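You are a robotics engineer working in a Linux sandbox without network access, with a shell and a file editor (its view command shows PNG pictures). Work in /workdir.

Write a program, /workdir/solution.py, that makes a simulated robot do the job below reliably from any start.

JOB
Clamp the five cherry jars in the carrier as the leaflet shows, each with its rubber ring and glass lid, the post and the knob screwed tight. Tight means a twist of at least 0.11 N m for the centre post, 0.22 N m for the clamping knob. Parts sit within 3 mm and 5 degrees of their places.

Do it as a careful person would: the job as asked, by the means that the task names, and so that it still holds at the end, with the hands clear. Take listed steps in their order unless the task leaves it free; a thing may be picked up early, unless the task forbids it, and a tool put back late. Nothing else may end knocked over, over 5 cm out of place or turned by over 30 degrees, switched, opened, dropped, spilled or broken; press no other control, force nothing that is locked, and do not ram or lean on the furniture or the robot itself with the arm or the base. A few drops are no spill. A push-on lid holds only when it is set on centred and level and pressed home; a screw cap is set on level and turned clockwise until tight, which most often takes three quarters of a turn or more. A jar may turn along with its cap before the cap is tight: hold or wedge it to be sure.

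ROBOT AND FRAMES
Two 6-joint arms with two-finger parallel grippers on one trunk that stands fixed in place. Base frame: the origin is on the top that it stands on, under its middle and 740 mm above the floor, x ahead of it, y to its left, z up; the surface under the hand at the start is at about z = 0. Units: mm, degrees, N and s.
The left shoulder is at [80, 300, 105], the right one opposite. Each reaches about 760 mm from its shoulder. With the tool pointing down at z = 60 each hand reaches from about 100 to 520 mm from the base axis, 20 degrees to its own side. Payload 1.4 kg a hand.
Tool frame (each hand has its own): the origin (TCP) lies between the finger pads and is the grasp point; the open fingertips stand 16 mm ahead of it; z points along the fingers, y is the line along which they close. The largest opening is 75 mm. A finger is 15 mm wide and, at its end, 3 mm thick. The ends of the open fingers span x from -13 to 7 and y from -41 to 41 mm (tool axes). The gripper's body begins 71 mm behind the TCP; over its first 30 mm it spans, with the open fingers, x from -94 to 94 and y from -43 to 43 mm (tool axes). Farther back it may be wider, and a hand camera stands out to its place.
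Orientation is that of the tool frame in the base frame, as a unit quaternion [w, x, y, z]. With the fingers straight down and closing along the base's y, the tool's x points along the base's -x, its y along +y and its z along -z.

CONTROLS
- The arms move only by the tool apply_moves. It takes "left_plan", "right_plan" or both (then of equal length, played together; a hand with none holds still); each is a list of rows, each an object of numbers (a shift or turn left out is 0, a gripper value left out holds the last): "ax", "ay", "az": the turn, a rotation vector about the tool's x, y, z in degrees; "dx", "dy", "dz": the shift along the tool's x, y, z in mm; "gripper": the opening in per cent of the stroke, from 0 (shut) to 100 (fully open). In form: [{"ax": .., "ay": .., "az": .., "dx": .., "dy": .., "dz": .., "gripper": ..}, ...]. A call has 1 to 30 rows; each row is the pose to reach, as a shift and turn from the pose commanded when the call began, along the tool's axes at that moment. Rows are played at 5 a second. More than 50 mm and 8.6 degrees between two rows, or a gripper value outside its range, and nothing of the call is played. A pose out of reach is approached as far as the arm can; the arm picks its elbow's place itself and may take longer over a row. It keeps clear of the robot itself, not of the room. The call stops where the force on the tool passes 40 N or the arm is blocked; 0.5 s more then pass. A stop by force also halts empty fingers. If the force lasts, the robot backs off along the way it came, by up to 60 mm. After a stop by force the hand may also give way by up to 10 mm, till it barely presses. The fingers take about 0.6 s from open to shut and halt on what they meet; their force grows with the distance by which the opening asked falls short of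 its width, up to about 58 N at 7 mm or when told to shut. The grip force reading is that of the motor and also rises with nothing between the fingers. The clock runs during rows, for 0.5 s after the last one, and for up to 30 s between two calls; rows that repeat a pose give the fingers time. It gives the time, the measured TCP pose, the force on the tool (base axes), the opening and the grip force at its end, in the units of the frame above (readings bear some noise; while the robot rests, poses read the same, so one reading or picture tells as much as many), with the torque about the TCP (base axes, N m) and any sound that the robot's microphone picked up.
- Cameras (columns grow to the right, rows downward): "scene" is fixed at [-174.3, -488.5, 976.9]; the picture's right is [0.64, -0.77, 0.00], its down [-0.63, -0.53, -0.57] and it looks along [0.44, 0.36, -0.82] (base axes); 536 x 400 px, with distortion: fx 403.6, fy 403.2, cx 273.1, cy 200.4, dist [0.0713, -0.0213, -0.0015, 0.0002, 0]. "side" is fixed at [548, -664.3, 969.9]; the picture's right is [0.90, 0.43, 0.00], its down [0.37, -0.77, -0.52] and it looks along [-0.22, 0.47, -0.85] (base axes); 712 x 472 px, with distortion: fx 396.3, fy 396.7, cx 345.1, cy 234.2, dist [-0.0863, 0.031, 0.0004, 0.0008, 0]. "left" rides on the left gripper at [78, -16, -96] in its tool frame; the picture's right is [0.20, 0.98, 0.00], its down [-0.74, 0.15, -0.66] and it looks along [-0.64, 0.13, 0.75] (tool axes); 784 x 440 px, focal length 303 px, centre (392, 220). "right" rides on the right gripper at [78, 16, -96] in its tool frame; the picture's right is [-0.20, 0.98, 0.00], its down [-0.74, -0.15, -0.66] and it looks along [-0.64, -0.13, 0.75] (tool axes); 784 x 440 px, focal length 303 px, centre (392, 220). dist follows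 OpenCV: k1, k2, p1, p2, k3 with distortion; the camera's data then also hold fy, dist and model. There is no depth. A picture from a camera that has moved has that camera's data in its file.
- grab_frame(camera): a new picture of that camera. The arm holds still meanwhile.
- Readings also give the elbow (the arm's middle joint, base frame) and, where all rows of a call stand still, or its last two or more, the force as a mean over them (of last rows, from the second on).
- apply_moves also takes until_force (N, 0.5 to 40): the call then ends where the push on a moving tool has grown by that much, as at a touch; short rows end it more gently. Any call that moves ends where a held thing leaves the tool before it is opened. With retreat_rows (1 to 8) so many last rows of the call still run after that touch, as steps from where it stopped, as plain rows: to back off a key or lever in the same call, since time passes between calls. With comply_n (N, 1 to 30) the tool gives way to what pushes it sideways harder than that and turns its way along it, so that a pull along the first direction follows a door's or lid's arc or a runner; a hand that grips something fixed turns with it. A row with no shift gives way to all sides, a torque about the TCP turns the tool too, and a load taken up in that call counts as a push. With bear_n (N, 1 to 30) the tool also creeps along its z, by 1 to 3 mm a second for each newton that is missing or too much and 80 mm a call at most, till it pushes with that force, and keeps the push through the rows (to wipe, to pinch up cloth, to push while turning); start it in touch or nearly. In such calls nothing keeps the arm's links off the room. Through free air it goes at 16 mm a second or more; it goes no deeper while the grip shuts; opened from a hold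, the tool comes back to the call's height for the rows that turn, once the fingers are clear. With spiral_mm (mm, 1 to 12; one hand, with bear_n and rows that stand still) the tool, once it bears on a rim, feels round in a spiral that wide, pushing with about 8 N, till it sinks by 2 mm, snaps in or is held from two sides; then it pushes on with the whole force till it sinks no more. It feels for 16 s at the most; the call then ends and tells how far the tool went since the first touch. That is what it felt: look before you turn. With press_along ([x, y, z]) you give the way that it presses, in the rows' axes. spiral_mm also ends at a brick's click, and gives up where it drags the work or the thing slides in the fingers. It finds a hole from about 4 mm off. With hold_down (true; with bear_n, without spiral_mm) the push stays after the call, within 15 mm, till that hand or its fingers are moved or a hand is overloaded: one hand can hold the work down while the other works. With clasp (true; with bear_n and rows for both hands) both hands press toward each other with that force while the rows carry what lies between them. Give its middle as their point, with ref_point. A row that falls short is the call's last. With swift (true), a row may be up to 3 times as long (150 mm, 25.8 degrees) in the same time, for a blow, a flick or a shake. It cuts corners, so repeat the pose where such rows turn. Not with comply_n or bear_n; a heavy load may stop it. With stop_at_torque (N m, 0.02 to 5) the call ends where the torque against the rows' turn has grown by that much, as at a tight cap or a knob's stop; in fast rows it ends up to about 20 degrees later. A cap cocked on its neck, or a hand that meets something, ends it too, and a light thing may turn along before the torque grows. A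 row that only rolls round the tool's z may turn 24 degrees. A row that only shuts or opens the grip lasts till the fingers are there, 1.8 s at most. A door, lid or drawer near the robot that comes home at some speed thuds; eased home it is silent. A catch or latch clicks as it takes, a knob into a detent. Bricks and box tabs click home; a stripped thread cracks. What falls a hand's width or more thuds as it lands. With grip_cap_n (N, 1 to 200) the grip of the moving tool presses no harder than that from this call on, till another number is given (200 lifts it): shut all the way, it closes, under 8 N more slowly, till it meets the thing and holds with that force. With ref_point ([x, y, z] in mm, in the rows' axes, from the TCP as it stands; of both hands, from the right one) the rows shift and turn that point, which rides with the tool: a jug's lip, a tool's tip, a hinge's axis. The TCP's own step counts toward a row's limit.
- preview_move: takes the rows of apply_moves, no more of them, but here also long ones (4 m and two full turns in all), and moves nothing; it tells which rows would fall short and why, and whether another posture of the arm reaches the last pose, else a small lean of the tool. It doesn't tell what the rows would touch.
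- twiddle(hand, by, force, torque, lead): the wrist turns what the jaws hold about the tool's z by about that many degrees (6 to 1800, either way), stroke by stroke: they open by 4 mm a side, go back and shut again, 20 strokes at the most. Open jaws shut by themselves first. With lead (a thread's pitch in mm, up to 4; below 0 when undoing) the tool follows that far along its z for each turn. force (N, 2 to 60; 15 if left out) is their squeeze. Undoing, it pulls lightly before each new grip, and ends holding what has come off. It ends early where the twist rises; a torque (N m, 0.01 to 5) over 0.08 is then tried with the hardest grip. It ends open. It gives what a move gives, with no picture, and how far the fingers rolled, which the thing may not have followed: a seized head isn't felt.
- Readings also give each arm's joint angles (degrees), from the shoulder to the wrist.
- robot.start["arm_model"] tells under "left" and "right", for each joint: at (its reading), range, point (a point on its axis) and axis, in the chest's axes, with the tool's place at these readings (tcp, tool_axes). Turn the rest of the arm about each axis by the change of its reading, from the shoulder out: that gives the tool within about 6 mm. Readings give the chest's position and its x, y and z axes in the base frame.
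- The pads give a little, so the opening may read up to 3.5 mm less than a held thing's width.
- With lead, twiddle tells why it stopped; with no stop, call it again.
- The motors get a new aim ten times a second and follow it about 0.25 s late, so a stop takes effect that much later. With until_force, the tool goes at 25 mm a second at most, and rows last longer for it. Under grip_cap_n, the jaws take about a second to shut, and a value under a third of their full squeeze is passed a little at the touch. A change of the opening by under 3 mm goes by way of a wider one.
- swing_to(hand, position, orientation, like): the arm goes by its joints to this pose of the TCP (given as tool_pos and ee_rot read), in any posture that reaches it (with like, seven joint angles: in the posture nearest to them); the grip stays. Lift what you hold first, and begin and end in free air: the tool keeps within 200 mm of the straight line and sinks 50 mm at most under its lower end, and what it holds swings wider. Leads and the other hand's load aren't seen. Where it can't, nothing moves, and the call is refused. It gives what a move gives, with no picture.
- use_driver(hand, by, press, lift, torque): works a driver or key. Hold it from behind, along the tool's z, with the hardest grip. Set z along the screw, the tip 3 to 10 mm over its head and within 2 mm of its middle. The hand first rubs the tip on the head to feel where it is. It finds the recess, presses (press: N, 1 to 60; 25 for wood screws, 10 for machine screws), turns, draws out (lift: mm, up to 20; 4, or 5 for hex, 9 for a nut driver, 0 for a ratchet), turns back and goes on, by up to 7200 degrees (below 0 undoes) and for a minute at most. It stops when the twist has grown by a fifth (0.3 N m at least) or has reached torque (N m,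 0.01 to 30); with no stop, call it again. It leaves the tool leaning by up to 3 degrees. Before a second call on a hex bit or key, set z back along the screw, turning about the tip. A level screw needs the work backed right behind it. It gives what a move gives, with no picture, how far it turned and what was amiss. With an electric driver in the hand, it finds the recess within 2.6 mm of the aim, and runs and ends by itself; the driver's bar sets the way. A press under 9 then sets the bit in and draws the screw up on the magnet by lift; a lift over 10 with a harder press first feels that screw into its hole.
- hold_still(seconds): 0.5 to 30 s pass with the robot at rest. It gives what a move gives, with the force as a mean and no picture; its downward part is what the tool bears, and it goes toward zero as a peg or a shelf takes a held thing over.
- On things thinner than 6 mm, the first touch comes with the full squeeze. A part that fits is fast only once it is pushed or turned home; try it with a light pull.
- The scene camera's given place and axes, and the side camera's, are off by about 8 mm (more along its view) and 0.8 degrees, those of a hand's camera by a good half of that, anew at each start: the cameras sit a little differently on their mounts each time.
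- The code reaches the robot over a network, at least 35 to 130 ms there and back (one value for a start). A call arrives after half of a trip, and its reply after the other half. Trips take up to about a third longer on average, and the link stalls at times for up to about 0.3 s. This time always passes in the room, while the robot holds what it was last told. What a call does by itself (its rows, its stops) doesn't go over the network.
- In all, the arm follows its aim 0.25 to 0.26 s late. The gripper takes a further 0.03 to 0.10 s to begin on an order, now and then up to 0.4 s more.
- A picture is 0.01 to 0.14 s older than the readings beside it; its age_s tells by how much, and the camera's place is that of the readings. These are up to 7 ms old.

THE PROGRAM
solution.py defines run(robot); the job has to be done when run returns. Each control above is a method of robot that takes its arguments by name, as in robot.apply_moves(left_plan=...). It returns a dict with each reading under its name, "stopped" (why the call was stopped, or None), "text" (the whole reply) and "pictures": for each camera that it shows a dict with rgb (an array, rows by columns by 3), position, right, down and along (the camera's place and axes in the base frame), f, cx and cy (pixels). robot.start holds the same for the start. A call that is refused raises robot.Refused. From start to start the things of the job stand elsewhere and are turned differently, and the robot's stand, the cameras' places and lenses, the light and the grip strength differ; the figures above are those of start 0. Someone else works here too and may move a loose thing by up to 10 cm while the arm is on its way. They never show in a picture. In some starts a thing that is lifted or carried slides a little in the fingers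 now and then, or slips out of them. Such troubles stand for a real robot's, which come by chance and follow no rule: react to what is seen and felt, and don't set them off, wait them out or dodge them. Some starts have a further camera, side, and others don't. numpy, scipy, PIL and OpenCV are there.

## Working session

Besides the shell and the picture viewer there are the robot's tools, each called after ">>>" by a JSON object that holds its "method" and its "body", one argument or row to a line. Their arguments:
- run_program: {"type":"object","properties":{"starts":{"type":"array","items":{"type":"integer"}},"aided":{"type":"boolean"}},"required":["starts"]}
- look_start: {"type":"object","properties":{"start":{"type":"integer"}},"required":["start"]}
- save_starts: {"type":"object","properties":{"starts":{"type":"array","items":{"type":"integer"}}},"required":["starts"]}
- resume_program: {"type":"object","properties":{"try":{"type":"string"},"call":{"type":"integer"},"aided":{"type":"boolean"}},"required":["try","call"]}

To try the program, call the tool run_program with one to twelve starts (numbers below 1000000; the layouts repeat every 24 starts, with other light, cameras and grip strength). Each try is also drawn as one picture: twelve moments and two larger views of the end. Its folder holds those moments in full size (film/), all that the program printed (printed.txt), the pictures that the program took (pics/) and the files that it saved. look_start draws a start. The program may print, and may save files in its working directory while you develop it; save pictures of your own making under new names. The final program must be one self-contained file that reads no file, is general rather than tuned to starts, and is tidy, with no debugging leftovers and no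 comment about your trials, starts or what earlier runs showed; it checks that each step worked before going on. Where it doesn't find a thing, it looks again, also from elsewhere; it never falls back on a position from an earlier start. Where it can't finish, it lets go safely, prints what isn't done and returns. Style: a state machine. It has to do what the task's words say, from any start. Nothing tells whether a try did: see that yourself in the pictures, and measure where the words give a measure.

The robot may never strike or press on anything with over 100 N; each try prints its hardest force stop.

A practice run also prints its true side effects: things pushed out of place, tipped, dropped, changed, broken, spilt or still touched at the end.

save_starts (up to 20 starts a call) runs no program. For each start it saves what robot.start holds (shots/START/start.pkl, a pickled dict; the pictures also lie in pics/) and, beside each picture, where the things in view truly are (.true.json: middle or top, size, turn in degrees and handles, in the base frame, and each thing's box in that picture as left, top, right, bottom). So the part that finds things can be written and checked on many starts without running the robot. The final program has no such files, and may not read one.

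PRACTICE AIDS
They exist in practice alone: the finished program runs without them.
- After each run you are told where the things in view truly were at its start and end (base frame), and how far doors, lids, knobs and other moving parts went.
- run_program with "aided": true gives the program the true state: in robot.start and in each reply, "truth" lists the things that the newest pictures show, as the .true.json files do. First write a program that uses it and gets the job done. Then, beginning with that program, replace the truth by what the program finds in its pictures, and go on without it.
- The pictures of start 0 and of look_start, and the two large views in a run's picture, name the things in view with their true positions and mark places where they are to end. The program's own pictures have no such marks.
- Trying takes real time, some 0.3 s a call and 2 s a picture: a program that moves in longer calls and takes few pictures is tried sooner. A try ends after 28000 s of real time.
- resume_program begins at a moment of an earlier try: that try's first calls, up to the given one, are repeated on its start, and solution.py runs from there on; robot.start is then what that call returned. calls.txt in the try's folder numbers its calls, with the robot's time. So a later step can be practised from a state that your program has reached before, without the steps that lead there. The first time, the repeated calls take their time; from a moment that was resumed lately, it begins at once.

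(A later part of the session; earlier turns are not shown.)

```bash
cd /workdir && ls -la . src dev runs && wc -l src/*.py dev/*.py && cat dev/build.py
```

```text
.:
total 104
drwxr-xr-x  9 agent agent  4096 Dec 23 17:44 .
drwxr-xr-x 22 root  root   4096 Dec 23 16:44 ..
drwxr-xr-x  2 agent agent  4096 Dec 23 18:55 dev
drwxr-xr-x  2 agent agent  4096 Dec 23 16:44 pics
drwxr-xr-x 24 agent agent  4096 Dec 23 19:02 runs
drwxr-xr-x 42 agent agent  4096 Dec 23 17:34 shots
-rw-r--r--  1 agent agent 68343 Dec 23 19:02 solution.py
drwxr-xr-x  2 agent agent  4096 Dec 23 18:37 src
drwxr-xr-x  3 agent agent  4096 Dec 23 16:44 start0
drwxr-xr-x  2 agent agent  4096 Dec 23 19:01 tmp

dev:
total 88
drwxr-xr-x 2 agent agent 4096 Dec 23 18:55 .
drwxr-xr-x 9 agent agent 4096 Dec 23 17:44 ..
-rw-r--r-- 1 agent agent 9195 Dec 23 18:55 ba.py
-rw-r--r-- 1 agent agent 1859 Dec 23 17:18 base0.py
-rw-r--r-- 1 agent agent 3199 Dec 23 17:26 bot0.py
-rw-r--r-- 1 agent agent  365 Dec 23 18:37 build.py
-rw-r--r-- 1 agent agent 2318 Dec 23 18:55 dims.py
-rw-r--r-- 1 agent agent 4527 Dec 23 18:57 e1.py
-rw-r--r-- 1 agent agent 4628 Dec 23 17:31 geo.py
-rw-r--r-- 1 agent agent 1353 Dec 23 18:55 hook.py
-rw-r--r-- 1 agent agent 2114 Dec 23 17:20 kin.py
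-rw-r--r-- 1 agent agent 1584 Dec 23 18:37 load.py
-rw-r--r-- 1 agent agent 1306 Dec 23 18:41 show.py
-rw-r--r-- 1 agent agent 1870 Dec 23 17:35 vis0.py
-rw-r--r-- 1 agent agent 1506 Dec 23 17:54 viz.py
-rw-r--r-- 1 agent agent  542 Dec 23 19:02 x.py
-rw-r--r-- 1 agent agent 1723 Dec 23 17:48 x1.py
-rw-r--r-- 1 agent agent 2082 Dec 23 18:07 x2.py

runs:
total 96
drwxr-xr-x 24 agent agent 4096 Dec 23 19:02 .
drwxr-xr-x  9 agent agent 4096 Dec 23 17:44 ..
drwxr-xr-x  4 agent agent 4096 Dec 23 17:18 003_start0
drwxr-xr-x  4 agent agent 4096 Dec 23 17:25 004_start0
drwxr-xr-x  4 agent agent 4096 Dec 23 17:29 005_start0
drwxr-xr-x  4 agent agent 4096 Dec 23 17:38 007_start0
drwxr-xr-x  4 agent agent 4096 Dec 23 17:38 007_start3
drwxr-xr-x  4 agent agent 4096 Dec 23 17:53 008_start0
drwxr-xr-x  4 agent agent 4096 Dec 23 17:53 008_start3
drwxr-xr-x  4 agent agent 4096 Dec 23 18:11 009_start24
drwxr-xr-x  4 agent agent 4096 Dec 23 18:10 009_start27
drwxr-xr-x  4 agent agent 4096 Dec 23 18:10 009_start28
drwxr-xr-x  4 agent agent 4096 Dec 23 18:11 009_start29
drwxr-xr-x  4 agent agent 4096 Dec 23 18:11 009_start30
drwxr-xr-x  4 agent agent 4096 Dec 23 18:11 009_start33
drwxr-xr-x  4 agent agent 4096 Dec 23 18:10 009_start37
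drwxr-xr-x  4 agent agent 4096 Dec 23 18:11 009_start38
drwxr-xr-x  4 agent agent 4096 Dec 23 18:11 009_start40
drwxr-xr-x  4 agent agent 4096 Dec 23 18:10 009_start42
drwxr-xr-x  4 agent agent 4096 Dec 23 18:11 009_start44
drwxr-xr-x  4 agent agent 4096 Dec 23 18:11 009_start46
drwxr-xr-x  4 agent agent 4096 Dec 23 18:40 010_start0
drwxr-xr-x  4 agent agent 4096 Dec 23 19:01 011_start0
drwxr-xr-x  4 agent agent 4096 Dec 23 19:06 012_start0

src:
total 80
drwxr-xr-x 2 agent agent  4096 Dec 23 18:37 .
drwxr-xr-x 9 agent agent  4096 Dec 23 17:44 ..
-rw-r--r-- 1 agent agent  5138 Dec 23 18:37 a_kin.py
-rw-r--r-- 1 agent agent  3950 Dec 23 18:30 b_solids.py
-rw-r--r-- 1 agent agent 13718 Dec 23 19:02 d_picture.py
-rw-r--r-- 1 agent agent  6935 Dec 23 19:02 e_belief.py
-rw-r--r-- 1 agent agent 14587 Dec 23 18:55 f_scene.py
-rw-r--r-- 1 agent agent  8530 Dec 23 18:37 g_room.py
-rw-r--r-- 1 agent agent  4024 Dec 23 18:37 h_body.py
-rw-r--r-- 1 agent agent  2721 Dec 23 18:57 i_grasp.py
  166 src/a_kin.py
   83 src/b_solids.py
  270 src/d_picture.py
  166 src/e_belief.py
  268 src/f_scene.py
  161 src/g_room.py
   94 src/h_body.py
   66 src/i_grasp.py
  122 dev/ba.py
   39 dev/base0.py
   56 dev/bot0.py
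    6 dev/build.py
   34 dev/dims.py
   71 dev/e1.py
   80 dev/geo.py
   32 dev/hook.py
   48 dev/kin.py
   24 dev/load.py
   19 dev/show.py
   36 dev/vis0.py
   20 dev/viz.py
    9 dev/x.py
   29 dev/x1.py
   37 dev/x2.py
 1936 total
import sys,glob
parts=sorted(glob.glob('/workdir/src/*.py'))
parts.insert(2,'/workdir/dev/dims.py') if not glob.glob('/workdir/src/c_*.py') else None
parts+=['/workdir/'+a for a in sys.argv[1:]]
s=''.join(open(p).read().rstrip('\n')+'\n' for p in parts)
compile(s,'solution.py','exec'); open('/workdir/solution.py','w').write(s); print(len(s.splitlines()),'lines')
```

```bash
cd /workdir && cat src/a_kin.py src/b_solids.py dev/dims.py
```

```text
"""Clamp five cherry jars in their carrier: post, jars, rings, lids, star, washer, knob.

Units are mm and degrees; poses are 4x4 matrices in the base frame unless said otherwise.
"""
from typing import NamedTuple

import cv2
import numpy as np
from scipy.sparse.csgraph import dijkstra
from scipy.spatial.transform import Rotation

# ---------------------------------------------------------------- poses

UP = np.array([0., 0., 1.])
X, Y, Z = 0, 1, 2


def turn(axis, angle):
    """Pose (or stack of poses) that turns about a coordinate axis."""
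    a = np.radians(angle)
    i, j = (axis + 1) % 3, (axis + 2) % 3
    T = np.tile(np.eye(4), np.shape(a) + (1, 1))
    T[..., i, i] = T[..., j, j] = np.cos(a)
    T[..., j, i] = np.sin(a)
    T[..., i, j] = -np.sin(a)
    return T


def shift(x=0., y=0., z=0.):
    """Pose (or stack of poses) that shifts."""
    p = np.stack(np.broadcast_arrays(x, y, z), -1)
    T = np.tile(np.eye(4), p.shape[:-1] + (1, 1))
    T[..., :3, 3] = p
    return T


def pose_of(v):
    """Pose from a shift and a rotation vector."""
    T = shift(*v[:3])
    T[:3, :3] = cv2.Rodrigues(np.radians(np.asarray(v[3:], float)))[0]
    return T


def vector_of(T):
    """Shift and rotation vector of a pose."""
    return np.concatenate([T[..., :3, 3], Rotation.from_matrix(T[..., :3, :3]).as_rotvec(degrees=True)], -1)


def inv(T):
    return np.linalg.inv(T)


def apply(T, points):
    return points @ np.swapaxes(T[..., :3, :3], -1, -2) + T[..., None, :3, 3]


def nudged(T, v):
    """Pose T shifted and turned about its own origin by v, in the outer axes."""
    out = pose_of(np.r_[0, 0, 0, v[3:]]) @ T
    out[:3, 3] = T[:3, 3] + v[:3]
    return out


def difference(A, B):
    """The v for which nudged(B, v) is A."""
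    v = vector_of(A @ inv(B))
    v[..., :3] = A[..., :3, 3] - B[..., :3, 3]
    return v


def adjoint(T):
    """Matrix that takes a small step in T's axes into the outer axes."""
    A = np.kron(np.eye(2), T[:3, :3])
    A[:3, 3:] = np.radians(np.cross(T[:3, 3], T[:3, :3].T).T)
    return A


def norm(v):
    return np.linalg.norm(v, axis=-1)


def wrap(angle, period=360.):
    return (angle + period / 2) % period - period / 2


def polar(radius, angle):
    return radius * np.array([np.cos(np.radians(angle)), np.sin(np.radians(angle))])


def bearing(v):
    return np.degrees(np.arctan2(v[..., 1], v[..., 0]))


def yaw_of(T):
    return bearing(T[..., :3, 0])


def tilt_of(T):
    return np.degrees(np.arccos(np.clip(T[..., 2, 2], -1, 1)))


def upright(p, yaw=0.):
    return shift(*p) @ turn(Z, yaw)


# ---------------------------------------------------------------- arm kinematics

SIDE = {"left": 1, "right": -1}
OTHER = {"left": "right", "right": "left"}
DOWN = turn(Y, 180)
WRIST_TO_TCP = np.array([44., 0., 166.3])
UPPER_ARM, FOREARM, WRIST_LINK = 264., np.array([245., 60.]), 74.
Q_LOW = np.array([-140., -85., 8., -88., -88., -118.])
Q_HIGH = np.array([140., 115., 172., 88., 88., 118.])
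CAMERA = pose_of([78.2, 16.2, -96.5, -29.501, -36.25, 96.817])


def base_of(hand):
    return np.array([60., 300. * SIDE[hand], 105.])


def joints_of(hand, reading):
    """The six joint angles, signed as for the right arm."""
    m = -SIDE[hand]
    return np.array([m * reading[0], reading[1], reading[3], reading[4], m * (reading[5] - 90), m * reading[6]])


def links(hand, q):
    """Frames of the six joints and of the tool."""
    q = np.asarray(q, float)
    frames = [shift(*base_of(hand)) @ turn(Z, q[..., 0])]
    frames.append(frames[-1] @ shift(20) @ turn(Y, q[..., 1]))
    frames.append(frames[-1] @ shift(z=UPPER_ARM) @ turn(Y, q[..., 2] - 90))
    frames.append(frames[-1] @ shift(FOREARM[0], 0, FOREARM[1]) @ turn(Y, q[..., 3] - 90))
    frames.append(frames[-1] @ shift(z=-WRIST_LINK) @ turn(X, -q[..., 4]))
    frames.append(frames[-1] @ turn(Z, -q[..., 5]))
    frames.append(frames[-1] @ DOWN @ shift(*WRIST_TO_TCP))
    return frames


def forward(hand, q):
    return links(hand, q)[-1]


def inverse(hand, T):
    """Joint angles for a tool pose (or a stack of them); NaN where it is too far."""
    w = T[..., :3, 3] - T[..., :3, :3] @ WRIST_TO_TCP - base_of(hand)
    q1 = bearing(w)
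    M = turn(Z, -q1) @ T @ DOWN
    q5 = np.arcsin(np.clip(M[..., 1, 2], -1, 1))
    q6 = -np.arctan2(M[..., 1, 0], M[..., 1, 1])
    pitch = np.arctan2(M[..., 0, 2], M[..., 2, 2])
    out = np.hypot(w[..., 0], w[..., 1]) - 20 + WRIST_LINK * np.sin(pitch)
    up = w[..., 2] + WRIST_LINK * np.cos(pitch)
    fore = norm(FOREARM)
    c = (out ** 2 + up ** 2 - UPPER_ARM ** 2 - fore ** 2) / (2 * UPPER_ARM * fore)
    elbow = np.arccos(np.where(np.abs(c) < 1, c, np.nan))
    q2 = np.arctan2(out, up) - np.arctan2(fore * np.sin(elbow), UPPER_ARM + fore * np.cos(elbow))
    q3 = elbow + np.arctan2(FOREARM[1], FOREARM[0])
    return np.degrees(np.stack([np.radians(q1), q2, q3, pitch + np.pi - q2 - q3, q5, q6], -1))


def joint_room(q):
    """Degrees to the nearest joint limit; a nearly stretched elbow counts as one."""
    room = np.minimum((q - Q_LOW).min(-1), (Q_HIGH - q).min(-1))
    return np.nan_to_num(np.minimum(room, q[..., 2] - 30), nan=-99.)


# ---------------------------------------------------------------- solids

class Tube:
    """Upright cylinder, with or without a bore."""

    def __init__(self, radius, bottom, top, bore=0., at=(0., 0.), step=2.5):
        self.radius, self.bottom, self.top, self.bore, self.step = radius, bottom, top, bore, step
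        self.at = np.array([at[0], at[1], 0.])

    def hit(self, eye, rays):
        """Multiple of each ray at which it meets the solid; inf for a miss."""
        eye = eye - self.at
        down = np.where(np.abs(rays[:, 2]) < 1e-9, 1e-9, rays[:, 2])
        low, high = (self.bottom - eye[2]) / down, (self.top - eye[2]) / down
        flat = (rays[:, :2] ** 2).sum(1) + 1e-12
        mid = -(rays[:, :2] @ eye[:2]) / flat
        offset = mid ** 2 - eye[:2] @ eye[:2] / flat
        half = np.sqrt(np.maximum(offset + self.radius ** 2 / flat, 0))
        enter = np.maximum(np.minimum(low, high), mid - half)
        leave = np.minimum(np.maximum(low, high), mid + half)
        half = np.sqrt(np.maximum(offset + self.bore ** 2 / flat, 0))
        enter = np.where(np.abs(enter - mid) < half, mid + half, enter)
        return np.where((enter < leave) & (enter > 0), enter, np.inf)

    def edges(self, eye):
        """Points and tangents of the rims and of the sides as seen from eye."""
        points, tangents = [], []
        for radius in (self.radius, self.bore):
            count = max(int(2 * np.pi * radius / self.step), 20) if radius else 0
            x, y = polar(1, np.linspace(1, 361, count, endpoint=False))
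            for z in (self.bottom, self.top):
                points.append(np.c_[radius * x, radius * y, np.full(count, z)])
                tangents.append(np.c_[-y, x, 0 * x])
        eye = eye - self.at
        half = np.degrees(np.arccos(min(self.radius / (norm(eye[:2]) + 1e-9), 1)))
        for angle in (bearing(eye) - half, bearing(eye) + half):
            foot = polar(self.radius, angle)
            side = segment([*foot, self.bottom], [*foot, self.top], self.step)
            points.append(side[0])
            tangents.append(side[1])
        return np.vstack(points) + self.at, np.vstack(tangents)


class Prism:
    """Upright prism on a convex, anticlockwise polygon."""

    def __init__(self, corners, bottom, top, step=2.5):
        corners = np.array(corners, float)
        sides = np.roll(corners, -1, 0) - corners
        self.normals = np.vstack([np.c_[sides[:, 1], -sides[:, 0], 0 * sides[:, 0]] / norm(sides)[:, None], UP, -UP])
        self.offsets = np.r_[(self.normals[:-2, :2] * corners).sum(1), top, -bottom]
        lines = [segment([*a, z0], [*b, z1], step) for a, side in zip(corners, sides)
                 for b, z0, z1 in ((a + side, bottom, bottom), (a + side, top, top), (a, bottom, top))]
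        self.lines = tuple(np.vstack(part) for part in zip(*lines))

    def hit(self, eye, rays):
        slope = rays @ self.normals.T
        slope = np.where(np.abs(slope) < 1e-9, 1e-9, slope)
        cut = (self.offsets - self.normals @ eye) / slope
        enter, leave = np.where(slope < 0, cut, -np.inf).max(1), np.where(slope > 0, cut, np.inf).min(1)
        return np.where((enter < leave) & (enter > 0), enter, np.inf)

    def edges(self, eye):
        return self.lines


def segment(a, b, step):
    """Evenly spaced points between a and b, and their tangents."""
    a, b = np.array(a, float), np.array(b, float)
    count = max(int(norm(b - a) / step), 1)
    return a + np.outer((np.arange(count) + .5) / count, b - a), np.tile((b - a) / norm(b - a), (count, 1))


def bar(start, end, width, angle=0.):
    """Corners of a rectangle that runs outward in the direction angle."""
    along, across = polar(1, angle), polar(width / 2, angle + 90)
    return [start * along - across, end * along - across, end * along + across, start * along + across]


def first_hit(solids, eye, rays):
    return np.min([solid.hit(eye, rays) for solid in solids], 0)
DIM=dict(cR=103,cz=8.,cP=66,cri=29,cro=32.1,ch=22,sr=3.7,sz=14.2,
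 jr=25.7,jz0=3,jz1=62,jn=21,jz2=71.3, lr=28.5,lh2=13, rr=28.5,ri=23,rh=3,rt=37.5,rw=11.7,
 hr=14.05,hh=24,hb=4.5,aw=13.8,az0=4.3,az1=6.7,pR=66,pr=11.8,ph=6.8,pz=1.5, wr=12,wh=10,wb=4.1, kr=18.2,kz=12.7,kh=24,kn=10.7,
 br=27.8,bh=7,b2=20,b2h=24,bb=11.7, xr=10.5,xh=79,tr=3.65,th=123.7)
def shapes(D):
    g=type('D',(),D); five=np.arange(5)*72
    return dict(
     carrier=[Tube(g.cR,0,g.cz,step=5)]+[Tube(g.cro,g.cz,g.ch,g.cri,polar(g.cP,a),4) for a in five]+[Tube(g.sr,g.cz,g.sz)],
     jar=[Tube(g.jr,g.jz0,g.jz1),Tube(g.jn,g.jz1,g.jz2)],
     lid=[Tube(g.lr,0,g.lh2)],
     ring=[Tube(g.rr,0,g.rh,g.ri),Prism(bar(g.rr-2,g.rt,g.rw),0,g.rh,1.5)],
     star=[Tube(g.hr,g.az0,g.hh,g.hb)]+[Prism(bar(10,g.pR,g.aw,a),g.az0,g.az1,5) for a in five]+[Tube(g.pr,g.pz,g.ph,0,polar(g.pR,a),3) for a in five],
     washer=[Tube(g.wr,0,g.wh,g.wb,step=1.5)],
     knob=[Tube(g.kr,g.kz,g.kh,step=2),Tube(g.kn,0,g.kz,step=2)],
     stand=[Tube(g.br,0,g.bh),Tube(g.b2,g.bh,g.b2h,g.bb)],
     post=[Prism([polar(g.xr,a) for a in np.arange(6)*60],0,g.xh),Tube(g.tr,g.xh,g.th,step=2)])
SOLIDS=shapes(DIM)
POCKET_RADIUS=DIM['cP']; RACK_HEIGHT=16.
PERIOD=dict(carrier=72,ring=360,star=72,post=60,lid=0,jar=0,washer=0,knob=0,stand=0,leaflet=360)
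COUNT=dict(carrier=1,ring=5,star=1,post=1,lid=5,jar=5,washer=1,knob=1,stand=1,leaflet=1)
RADIUS=dict(carrier=104,ring=29,star=78,post=10,lid=28.5,jar=28,washer=12,knob=18.5,stand=28,leaflet=250)
HEIGHT=dict(carrier=22,ring=3,star=24,post=135,lid=13,jar=75,washer=10,knob=23,stand=28,leaflet=2)
TRICKY=dict(post=4,jar=2,stand=2,knob=1.5,washer=1.5,leaflet=2)
FIVE = np.arange(5) * 72.
COLUMNS = {"carrier": [(0, 0, 103, 8), (0, 0, 4, 14.5)] + [(*polar(POCKET_RADIUS, a), 32.5, 22) for a in FIVE],
           "jar": [(0, 0, 28, 66), (0, 0, 22.5, 75)],
           "ring": [(0, 0, 28.5, 3), (32, 0, 7.5, 3)],
           "lid": [(0, 0, 28.5, 13)],
           "star": [(0, 0, 14, 24)] + [(*polar(r, a), width, 7) for a in FIVE for r, width in ((24, 7), (36, 7), (48, 7), (66, 11.5))],
           "washer": [(0, 0, 12, 10)],
           "knob": [(0, 0, 18.5, 24)],
           "stand": [(0, 0, 28, 7), (0, 0, 20, 24)],
           "post": [(0, 0, 10.5, 79), (0, 0, 5, 124)]}
VAGUE=dict(jar=3,stand=2,lid=1.5,post=1.5,knob=1.5,star=1.3)
```

```bash
cd /workdir && cat src/d_picture.py src/e_belief.py
```

```text
# ---------------------------------------------------------------- pictures and outline fitting

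FOCAL, CENTRE, SIZE = 303.2, np.array([391.5, 219.5]), np.array([784, 440])
MIRROR = np.diag([1., -1., 1., 1.])


def project(points):
    return points[..., :2] / np.maximum(points[..., 2:], 1) * FOCAL + CENTRE


def rays_of(pixels):
    return np.c_[(pixels - CENTRE) / FOCAL, np.ones(len(pixels))]


def sample(image, pixels):
    pixels = pixels.astype(np.float32)
    return cv2.remap(image, pixels[..., 0], pixels[..., 1], cv2.INTER_LINEAR)


def blurred(image, sigma):
    return cv2.GaussianBlur(image, (0, 0), sigma)


def ramp(x, zero, one):
    return np.clip((x - zero) / (one - zero), 0, 1)


# How much a pixel looks like each kind, from its log redness, blueness and lightness against the table's.
COLOURS = {
    "ring": lambda red, blue, light: ramp(red, .25, .85) * ramp(blue, -.1, -.28),
    "jar": lambda red, blue, light: ramp(red, .04, .36) * ramp(light, -.15, -.6) * ramp(blue, -.24, -.13),
    "lid": lambda red, blue, light: ramp(red, -.01, -.27) * ramp(blue, .25, .08),
    "star": lambda red, blue, light: ramp(blue, .05, .68),
    "washer": lambda red, blue, light: ramp(blue, -.07, -.48) * ramp(red, .5, .35),
    "knob": lambda red, blue, light: ramp(light, -.5, -1.7) * ramp(np.abs(red), .45, .28) * ramp(blue, .4, .2),
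    "stand": lambda red, blue, light: ramp(red, .03, .19) * ramp(red, .45, .3) * ramp(blue, 0, -.1) * ramp(blue, -.45, -.3),
}


class Picture:
    """A hand camera's picture, with the maps that outlines are matched against."""

    def __init__(self, rgb, table_tint=None):
        self.smooth = blurred(rgb.astype(np.float32), .7)
        log = np.log(self.smooth + 6)
        red, blue, light = log[..., 0] - log[..., 1], log[..., 2] - log[..., 1], log.mean(2)
        bright = light > np.percentile(light, 40)
        self.tint = np.array([np.median(red[bright]), np.median(blue[bright])])
        tint = self.tint if table_tint is None else table_tint.astype(np.float32)
        self.colour = red - tint[0], blue - tint[1], light - np.median(light[bright])
        self.hidden = np.zeros(light.shape, bool)
        root = blurred(np.log(self.smooth + 40), .6)
        gx, gy = cv2.Scharr(root, -1, 1, 0) / 32, cv2.Scharr(root, -1, 0, 1) / 32
        energy = (gx ** 2 + gy ** 2).mean(2)
        floor = 5 * np.percentile(energy, 35) + 3e-5
        self.maps = {("edges", 0): np.dstack([(gx ** 2 - gy ** 2).mean(2), 2 * (gx * gy).mean(2)])
                     / (energy + floor)[..., None]}

    def map(self, kind, blur=0):
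        """Likeness to a kind's colour, or for "edges" the doubled direction of the edges."""
        if (kind, blur) not in self.maps:
            self.maps[kind, blur] = blurred(self.map(kind), blur) if blur else COLOURS[kind](*self.colour)
        return self.maps[kind, blur]

    def shows(self, points):
        """Which points (camera frame) lie in the picture and beside the fingers."""
        pixels = project(points)
        inside = (points[:, 2] > 20) & (np.abs(pixels - CENTRE) < SIZE / 2 - 5).all(1)
        column, row = np.clip(pixels, 0, SIZE - 1).astype(int).T
        return inside & ~self.hidden[row, column]


class Outline:
    """The visible edge points of a kind at pose T in the camera frame; others are (kind, pose) that may hide it."""

    def __init__(self, picture, kind, T, others=()):
        self.picture, self.kind, self.T = picture, kind, T
        solids, eye = SOLIDS[kind], inv(T)[:3, 3]
        points, tangents = (np.vstack(part) for part in zip(*[solid.edges(eye) for solid in solids]))
        index = np.flatnonzero(first_hit(solids, eye, points - eye) > 1 - .6 / norm(points - eye))
        whole = len(index)
        index = index[picture.shows(apply(T, points[index]))]
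        for other, pose in others:
            rays = apply(T, points[index]) @ pose[:3, :3]
            index = index[first_hit(SOLIDS[other], inv(pose)[:3, 3], rays) > 1]
        self.index, self.points, self.share = index, points[index], len(index) / max(whole, 1)
        self.pixels = project(apply(T, self.points))
        along = project(apply(T, self.points + .1 * tangents[index])) - self.pixels
        self.normals = along[:, ::-1] * [1, -1] / (norm(along)[:, None] + 1e-9)
        behind, ahead = (np.isfinite(first_hit(solids, eye, rays_of(self.pixels + k * self.normals) @ T[:3, :3]))
                         for k in (-.4, .4))
        self.normals[ahead & ~behind] *= -1
        self.coloured = (behind != ahead) & (kind in COLOURS)

    def moved(self, steps, every=1):
        """Pixels of the points under each of several small steps (shift and turn in the thing's axes)."""
        points = self.points[::every]
        return project(apply(self.T, points + steps[:, None, :3] + np.cross(np.radians(steps[:, None, 3:]), points)))

    def support(self, pixels, blur, every=1):
        """How well the picture bears out the outline at these pixels: (edge, colour) between 0 and 1."""
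        normals, coloured = self.normals[::every], self.coloured[::every]
        doubled = np.c_[normals[:, 0] ** 2 - normals[:, 1] ** 2, 2 * normals.prod(1)]
        edge = (sample(self.picture.map("edges", blur), pixels) * doubled).sum(2).mean(1)
        if not coloured.any():
            return edge, edge
        likeness, reach = self.picture.map(self.kind, blur), max(blur, 2.) * normals[coloured]
        pixels = pixels[:, coloured]
        return edge, (sample(likeness, pixels - reach) - sample(likeness, pixels + reach)).mean(1)

    def offsets(self, reach):
        """Distance along each normal to the picture's edge, and whether there is one."""
        steps = np.arange(-reach - 2, reach + 2.01, .5)
        line = self.pixels[:, None] + steps[:, None] * self.normals[:, None]
        along = (self.normals[:, ::-1] * [1, -1])[:, None]
        profile = sum(sample(self.picture.smooth, line + k * along) for k in (-1, 0, 1)) / 3
        slope = norm(profile[:, 2:] - profile[:, :-2])
        before, here, after = slope[:, 2:-4], slope[:, 3:-3], slope[:, 4:-2]
        merit = np.sqrt(here) * (here >= before) * (here >= after) * (here > 4) * np.exp(-.5 * (steps[4:-4] / reach) ** 2)
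        if self.coloured.any():
            likeness = sample(self.picture.map(self.kind), line)
            fall = likeness[:, :-8] - likeness[:, 8:] + likeness[:, 2:-6] - likeness[:, 6:-2]
            merit = np.where(self.coloured[:, None], merit * np.where(fall > .25, fall, 0), merit)
        best = np.arange(len(merit)), merit.argmax(1)
        bend = np.minimum(before[best] - 2 * here[best] + after[best], -1e-6)
        return steps[4:-4][best[1]] + .25 * np.clip((before[best] - after[best]) / bend, -2, 2), merit[best] > 0

    def jacobian(self):
        """Pixels that each point moves along its normal for a small step."""
        depth = apply(self.T, self.points)[:, 2:]
        push = np.c_[self.normals * FOCAL, -((self.pixels - CENTRE) * self.normals).sum(1)] / depth @ self.T[:3, :3]
        return np.c_[push, np.radians(np.cross(self.points, push))]


def root_of(covariance):
    values, vectors = np.linalg.eigh(covariance)
    return vectors * np.sqrt(np.maximum(values, 0))


def search(outline, root):
    """Coarse to fine sampling for the best step; steps are root @ (standard normal draws)."""
    rng = np.random.default_rng(0)
    every = len(outline.points) // 120 + 1
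    mean, spread = np.zeros(6), 1.3 * np.eye(6)
    for _ in range(9):
        draws = mean + rng.normal(size=(300, 6)) @ spread.T
        pixels = outline.moved(draws @ root.T, every)
        scatter = np.sqrt(pixels.var(0).mean())
        if scatter < .6:
            break
        blur = int(2 ** np.clip(np.round(np.log2(scatter / 2.5)), 0, 3))
        edge, colour = outline.support(pixels, blur, every)
        elite = draws[np.argsort(.002 * norm(draws) ** 2 - edge - colour)[:16]]
        mean = (elite[:4].mean(0) + elite.mean(0)) / 2
        spread = root_of(.8 * np.cov(elite.T) + .12 * spread @ spread.T)
    return root @ mean


class Fit:
    """Pose of a kind in a picture, from a guess T and its covariance in the thing's axes.

    step leads from T to the pose found; information and pull state what the picture alone says about the step.
    """

    EDGE_NOISE, COMMON_NOISE = .5, np.array([.2, .2, .3])

    def __init__(self, picture, kind, T, covariance, others=()):
        self.edge = self.colour = self.quality = self.surprise = self.agreement = 0.
        self.outline = Outline(picture, kind, T, others)
        if not self.in_view:
            return
        root = root_of(covariance)
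        self.step = search(self.outline, root)
        for reach in (3., 2.5, 2., 1.5, 1.5):
            self.outline = Outline(picture, kind, T @ pose_of(self.step), others)
            if not self.in_view:
                return
            self.refine(root, reach)
        self.edge, self.colour = (score[0] for score in self.outline.support(self.outline.pixels[None], 0))
        self.quality = min(self.edge, self.colour)

    @property
    def in_view(self):
        return len(self.outline.points) > 20 and self.outline.share > .2

    @property
    def good(self):
        return self.edge > .45 and self.colour > .1 and self.agreement > .3 and self.surprise < 10 * self.agreement

    @property
    def absent(self):
        return self.outline.share > .6 and len(self.outline.points) > 20 and min(self.edge / .4, self.colour / .07) < 1

    def refine(self, root, reach):
        """One robust Gauss-Newton step; a common shift and swell of the outline are allowed for."""
        outline = self.outline
        offsets, found = outline.offsets(reach)
        own = outline.jacobian()
        vague = VAGUE.get(outline.kind, 1)
        J = np.c_[own, np.c_[outline.normals, outline.coloured] * self.COMMON_NOISE * vague]
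        wanted, miss = offsets + own @ self.step, offsets
        spacing = np.median(norm(np.diff(outline.pixels, axis=0)))
        for _ in range(3):
            weight = found * min(spacing / 5, 1) / (vague * self.EDGE_NOISE * (1 + (miss / (.6 * reach)) ** 2)) ** 2
            H, g = J.T @ (J * weight[:, None]), J.T @ (weight * wanted)
            common = np.linalg.inv(H[6:, 6:] + np.eye(3))
            self.information = H[:6, :6] - H[:6, 6:] @ common @ H[6:, :6]
            self.pull = g[:6] - H[:6, 6:] @ common @ g[6:]
            draw = np.linalg.solve(np.eye(6) + root.T @ self.information @ root, root.T @ self.pull)
            self.step = root @ draw
            miss = wanted - J @ np.r_[self.step, common @ (g[6:] - H[6:, :6] @ self.step)]
        self.surprise = norm(draw)
        self.agreement = np.mean(found & (np.abs(miss) < .7))


# ---------------------------------------------------------------- the hand's own fingers in its camera

FINGER_RIM = np.array([[5.29, 24.3, -59.53], [6.79, 22.54, -48.18], [6.62, 7.36, -11.44], [6.45, 2.75, 15.26],
                       [6.94, -.05, 15.62], [-4.44, -.04, 15.76], [-17.15, 0., 1.76], [-40.16, 1.53, -23.67],
                       [-50.96, 2.27, -35.73]])
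FINGER_ROOT = np.array([[7, 0, -72], [7, 25, -72], [-94, 0, -60], [-94, 25, -60], [-70, 0, -48]])
PALM = np.array([[x, y, z] for x in (-94, 9) for y in (-62, 62) for z in (-66, -90)])


def nominal_mount(hand):
    return CAMERA if hand == "right" else MIRROR @ CAMERA @ np.diag([-1., 1., 1., 1.])


def finger_mask(mount, gap):
    """The pixels that the hand covers in its own camera."""
    mask = np.zeros(SIZE[::-1], np.uint8)
    finger = np.vstack([FINGER_RIM, FINGER_ROOT]) + [0, gap / 2, 0]
    for part in (finger[2:8], finger[[0, 1, 2, 7, 8, 9, 10, 11, 12, 13]], PALM):
        for side in (1, -1):
            pixels = project(apply(inv(mount), part * [1, side, 1]))
            cv2.fillConvexPoly(mask, cv2.convexHull(np.round(pixels).astype(np.int32)), 1)
    return cv2.dilate(mask, np.ones((9, 9), np.uint8)) > 0


def find_mount(hand, pictures, gap):
    """Where the camera truly sits on the hand, from the outline of the open fingers."""
    grey = np.mean([np.log(picture.smooth.mean(2) + 20) for picture in pictures], 0)
    rim = FINGER_RIM + [0, gap / 2, 0]
    lines = [segment(*(rim[i:i + 2] * [1, side, 1])[::side], 2.2) for side in (1, -1) for i in range(1, len(rim) - 1)]
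    points, tangents = (np.vstack(part) for part in zip(*lines))

    def pixels(mounts, along=0.):
        return project(apply(inv(mounts), points + along * tangents))

    nominal = nominal_mount(hand)
    along = pixels(nominal, .01) - pixels(nominal)
    normals = along[:, ::-1] * [-1, 1] / norm(along)[:, None]
    mounts = shift(*np.reshape(np.meshgrid(*[np.arange(-16, 16.1, 1.5)] * 3), (3, -1))) @ nominal
    soft, at = blurred(grey, 1.5), pixels(mounts)
    contrast = (sample(soft, at + 3 * normals) - sample(soft, at - 3 * normals)).mean(1)
    error = difference(mounts[contrast.argmax()], nominal)
    prior = np.diag(1 / np.array([6, 6, 6, .35, .35, .35]) ** 2)
    for reach in (6, 4, 3, 2, 2, 2):
        at = pixels(nudged(nominal, error))
        steps = np.arange(-reach - 1, reach + 1.01, .25)
        profile = np.exp(sample(grey, at[:, None] + steps[:, None] * normals[:, None]))
        slope = profile[:, 4:] - profile[:, :-4]
        peak = np.maximum(slope - .8 * slope.max(1, keepdims=True), 0) + 1e-9
        offsets = peak @ steps[2:-2] / peak.sum(1)
        J = np.stack([((pixels(nudged(nominal, error + .01 * d)) - at) * normals).sum(1) / .01 for d in np.eye(6)], 1)
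        weight = (slope.max(1) > 12) / (.3 * (1 + (3 * offsets / reach) ** 2)) ** 2
        error += np.linalg.solve(J.T @ (J * weight[:, None]) + prior, J.T @ (weight * offsets) - prior @ error)
    return nudged(nominal, error)


# ---------------------------------------------------------------- what is believed about arms and things

class Belief:
    """Kalman filter over small errors. Each owner has some slots and takes its corrections itself."""

    def __init__(self):
        self.covariance = np.zeros((0, 0))
        self.owners = []

    def enrol(self, owner, count):
        self.owners.append(owner)
        self.covariance = np.pad(self.covariance, (0, count))
        return np.arange(len(self.covariance) - count, len(self.covariance))

    def dismiss(self, owner):
        self.owners.remove(owner)
        self.covariance = np.delete(np.delete(self.covariance, owner.slots, 0), owner.slots, 1)
        for other in self.owners:
            other.slots = other.slots - len(owner.slots) * (other.slots[0] > owner.slots[0])

    def age(self, slots, keep, noise):
        """Keep so much of the old errors in these slots and add new ones."""
        self.covariance[slots] *= keep
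        self.covariance[:, slots] *= keep
        self.covariance[np.ix_(slots, slots)] += noise

    def spread(self, A):
        return A @ self.covariance @ A.T

    def update(self, A, information, pull):
        cross = self.covariance @ A.T
        gain = cross @ np.linalg.inv(np.eye(len(A)) + information @ A @ cross)
        self.covariance -= gain @ information @ cross.T
        self.covariance = (self.covariance + self.covariance.T) / 2
        correction = gain @ pull
        for owner in self.owners:
            owner.correct(correction[owner.slots])


class Arm:
    """Where a tool truly is, given its motors' readings."""

    # Joint zeros, joint gains, sag under weight, shift and tilt of the base, shift of the tool, and a passing rest.
    ZERO, GAIN, SAG, BASE, TOOL, REST = (slice(6 * i, 6 * i + 6) for i in range(6))
    MEAN = np.array([0, .45, .5, .5, 0, 0, 0, 0, 0, 0, -.3, 0, 0, 0, 0, 0, 0, 0,
                     3, 0, -.5, 0, -.9, 0, 0, 0, 0, 0, 0, 0, 0, 0, 0, 0, 0, 0])
    SIGMA = np.array([.6, .6, .7, 2.2, 2, 2.2, .15, .3, .3, .3, .3, .2, 0, .5, .5, 1, 1.5, 0,
                      12, 8, 2.5, .25, .4, 0, .7, .7, .9, .15, .15, .1, .7, .7, .7, .22, .22, .18])
    USUAL = np.array([0., 24.7, 75., 80., 0., 0.])

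    def __init__(self, belief, hand):
        self.belief, self.hand, self.errors = belief, hand, self.MEAN.astype(float)
        self.slots = belief.enrol(self, len(self.MEAN))
        self.q, self.gap, self.held = self.USUAL, 75., None
        self.mount, self.tints = nominal_mount(hand), []
        self.usual_levers = self.levers(self.USUAL)
        belief.age(self.slots, 0, np.diag(self.SIGMA ** 2))

    def trust_usual_posture(self):
        """The readings are about right for the TCP's place in the usual posture."""
        read = forward(self.hand, self.USUAL)
        A = (adjoint(shift(*-read[:3, 3])) @ self.jacobian(self.USUAL))[:3]
        self.belief.update(A, np.eye(3) / 2.5 ** 2, (read - self.true_pose(self.USUAL))[:3, 3] / 2.5 ** 2)

    def correct(self, correction):
        self.errors = self.errors + correction

    def axes(self, q):
        """Direction of each joint's axis, a point on it, and the tool's pose."""
        frames = links(self.hand, q)
        directions = [sign * frame[..., :3, axis] for frame, axis, sign
                      in zip(frames, (Z, Y, Y, Y, X, Z), (1, 1, 1, 1, -1, -1))]
        return np.stack(directions, -2), np.stack([frame[..., :3, 3] for frame in frames[:6]], -2), frames[6]

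    def levers(self, q):
        """Lever of the hand's weight about each joint, in units of 300 mm."""
        directions, origins, tool = self.axes(q)
        return np.cross(apply(tool, np.array([[-40., 0., -90.]])) - origins, directions)[..., 2] / 300

    def terms(self, q):
        return np.ones_like(q), np.radians(q - self.USUAL), self.levers(q) - self.usual_levers

    def joint_errors(self, q):
        return sum(term * self.errors[part] for term, part in zip(self.terms(q), (self.ZERO, self.GAIN, self.SAG)))

    def outer_errors(self):
        """Small poses before and after the chain of joints."""
        base = shift(*base_of(self.hand))
        return base @ pose_of(self.errors[self.BASE]) @ inv(base), pose_of(self.errors[self.TOOL] + self.errors[self.REST])

    def true_links(self, q):
        before, after = self.outer_errors()
        frames = [before @ frame for frame in links(self.hand, q + self.joint_errors(q))]
        return frames[:6] + [frames[6] @ after]

    def true_pose(self, q):
        return self.true_links(q)[6]

    def joints_for(self, T):
        """The readings at which the tool truly is at T."""
        before, after = self.outer_errors()
        q = inverse(self.hand, inv(before) @ T @ inv(after))
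        return q - self.joint_errors(q - self.errors[self.ZERO])

    @property
    def pose(self):
        return self.true_pose(self.q)

    @property
    def camera(self):
        return self.pose @ self.mount

    def jacobian(self, q=None):
        q = self.q if q is None else q
        directions, origins, tool = self.axes(q)
        turns = np.c_[np.radians(np.cross(origins, directions)), directions].T
        J = np.zeros((6, len(self.belief.covariance)))
        J[:, self.slots] = np.hstack([turns * term for term in self.terms(q)]
                                     + [adjoint(shift(*base_of(self.hand))), adjoint(tool), adjoint(tool)])
        return J

    def moved_to(self, q):
        keep = np.exp(-norm(q - self.q) / 20 - .02)
        self.errors[self.REST] *= keep
        self.belief.age(self.slots[self.REST], keep, np.diag((1 - keep ** 2) * self.SIGMA[self.REST] ** 2))
        self.q = q


class Thing:
    """A part or other object; its pose is kept in the frame of what carries it (None for the table)."""

    def __init__(self, belief, kind, pose, sigma, parent=None):
        self.belief, self.kind = belief, kind
        self.slots = belief.enrol(self, 6)
        self.credit, self.seen = 0., False
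        self.put(pose, sigma, parent)

    def put(self, local, sigma, parent=None):
        """Start afresh at a pose in the parent's frame; sigma is along the parent's axes."""
        self.local, self.parent = local, parent
        self.belief.age(self.slots, 0, self.noise(sigma))

    def noise(self, sigma):
        A = np.kron(np.eye(2), self.local[:3, :3].T)
        return A @ np.diag(np.square(sigma)) @ A.T

    def loosen(self, sigma):
        self.belief.age(self.slots, 1, self.noise(sigma))

    def correct(self, correction):
        self.local = self.local @ pose_of(correction)

    @property
    def pose(self):
        return self.local if self.parent is None else self.parent.pose @ self.local

    @property
    def at(self):
        return self.pose[:3, 3]

    def jacobian(self):
        J = np.zeros((6, len(self.belief.covariance))) if self.parent is None else self.parent.jacobian()
        J[:, self.slots] += adjoint(self.pose)
        return J
```

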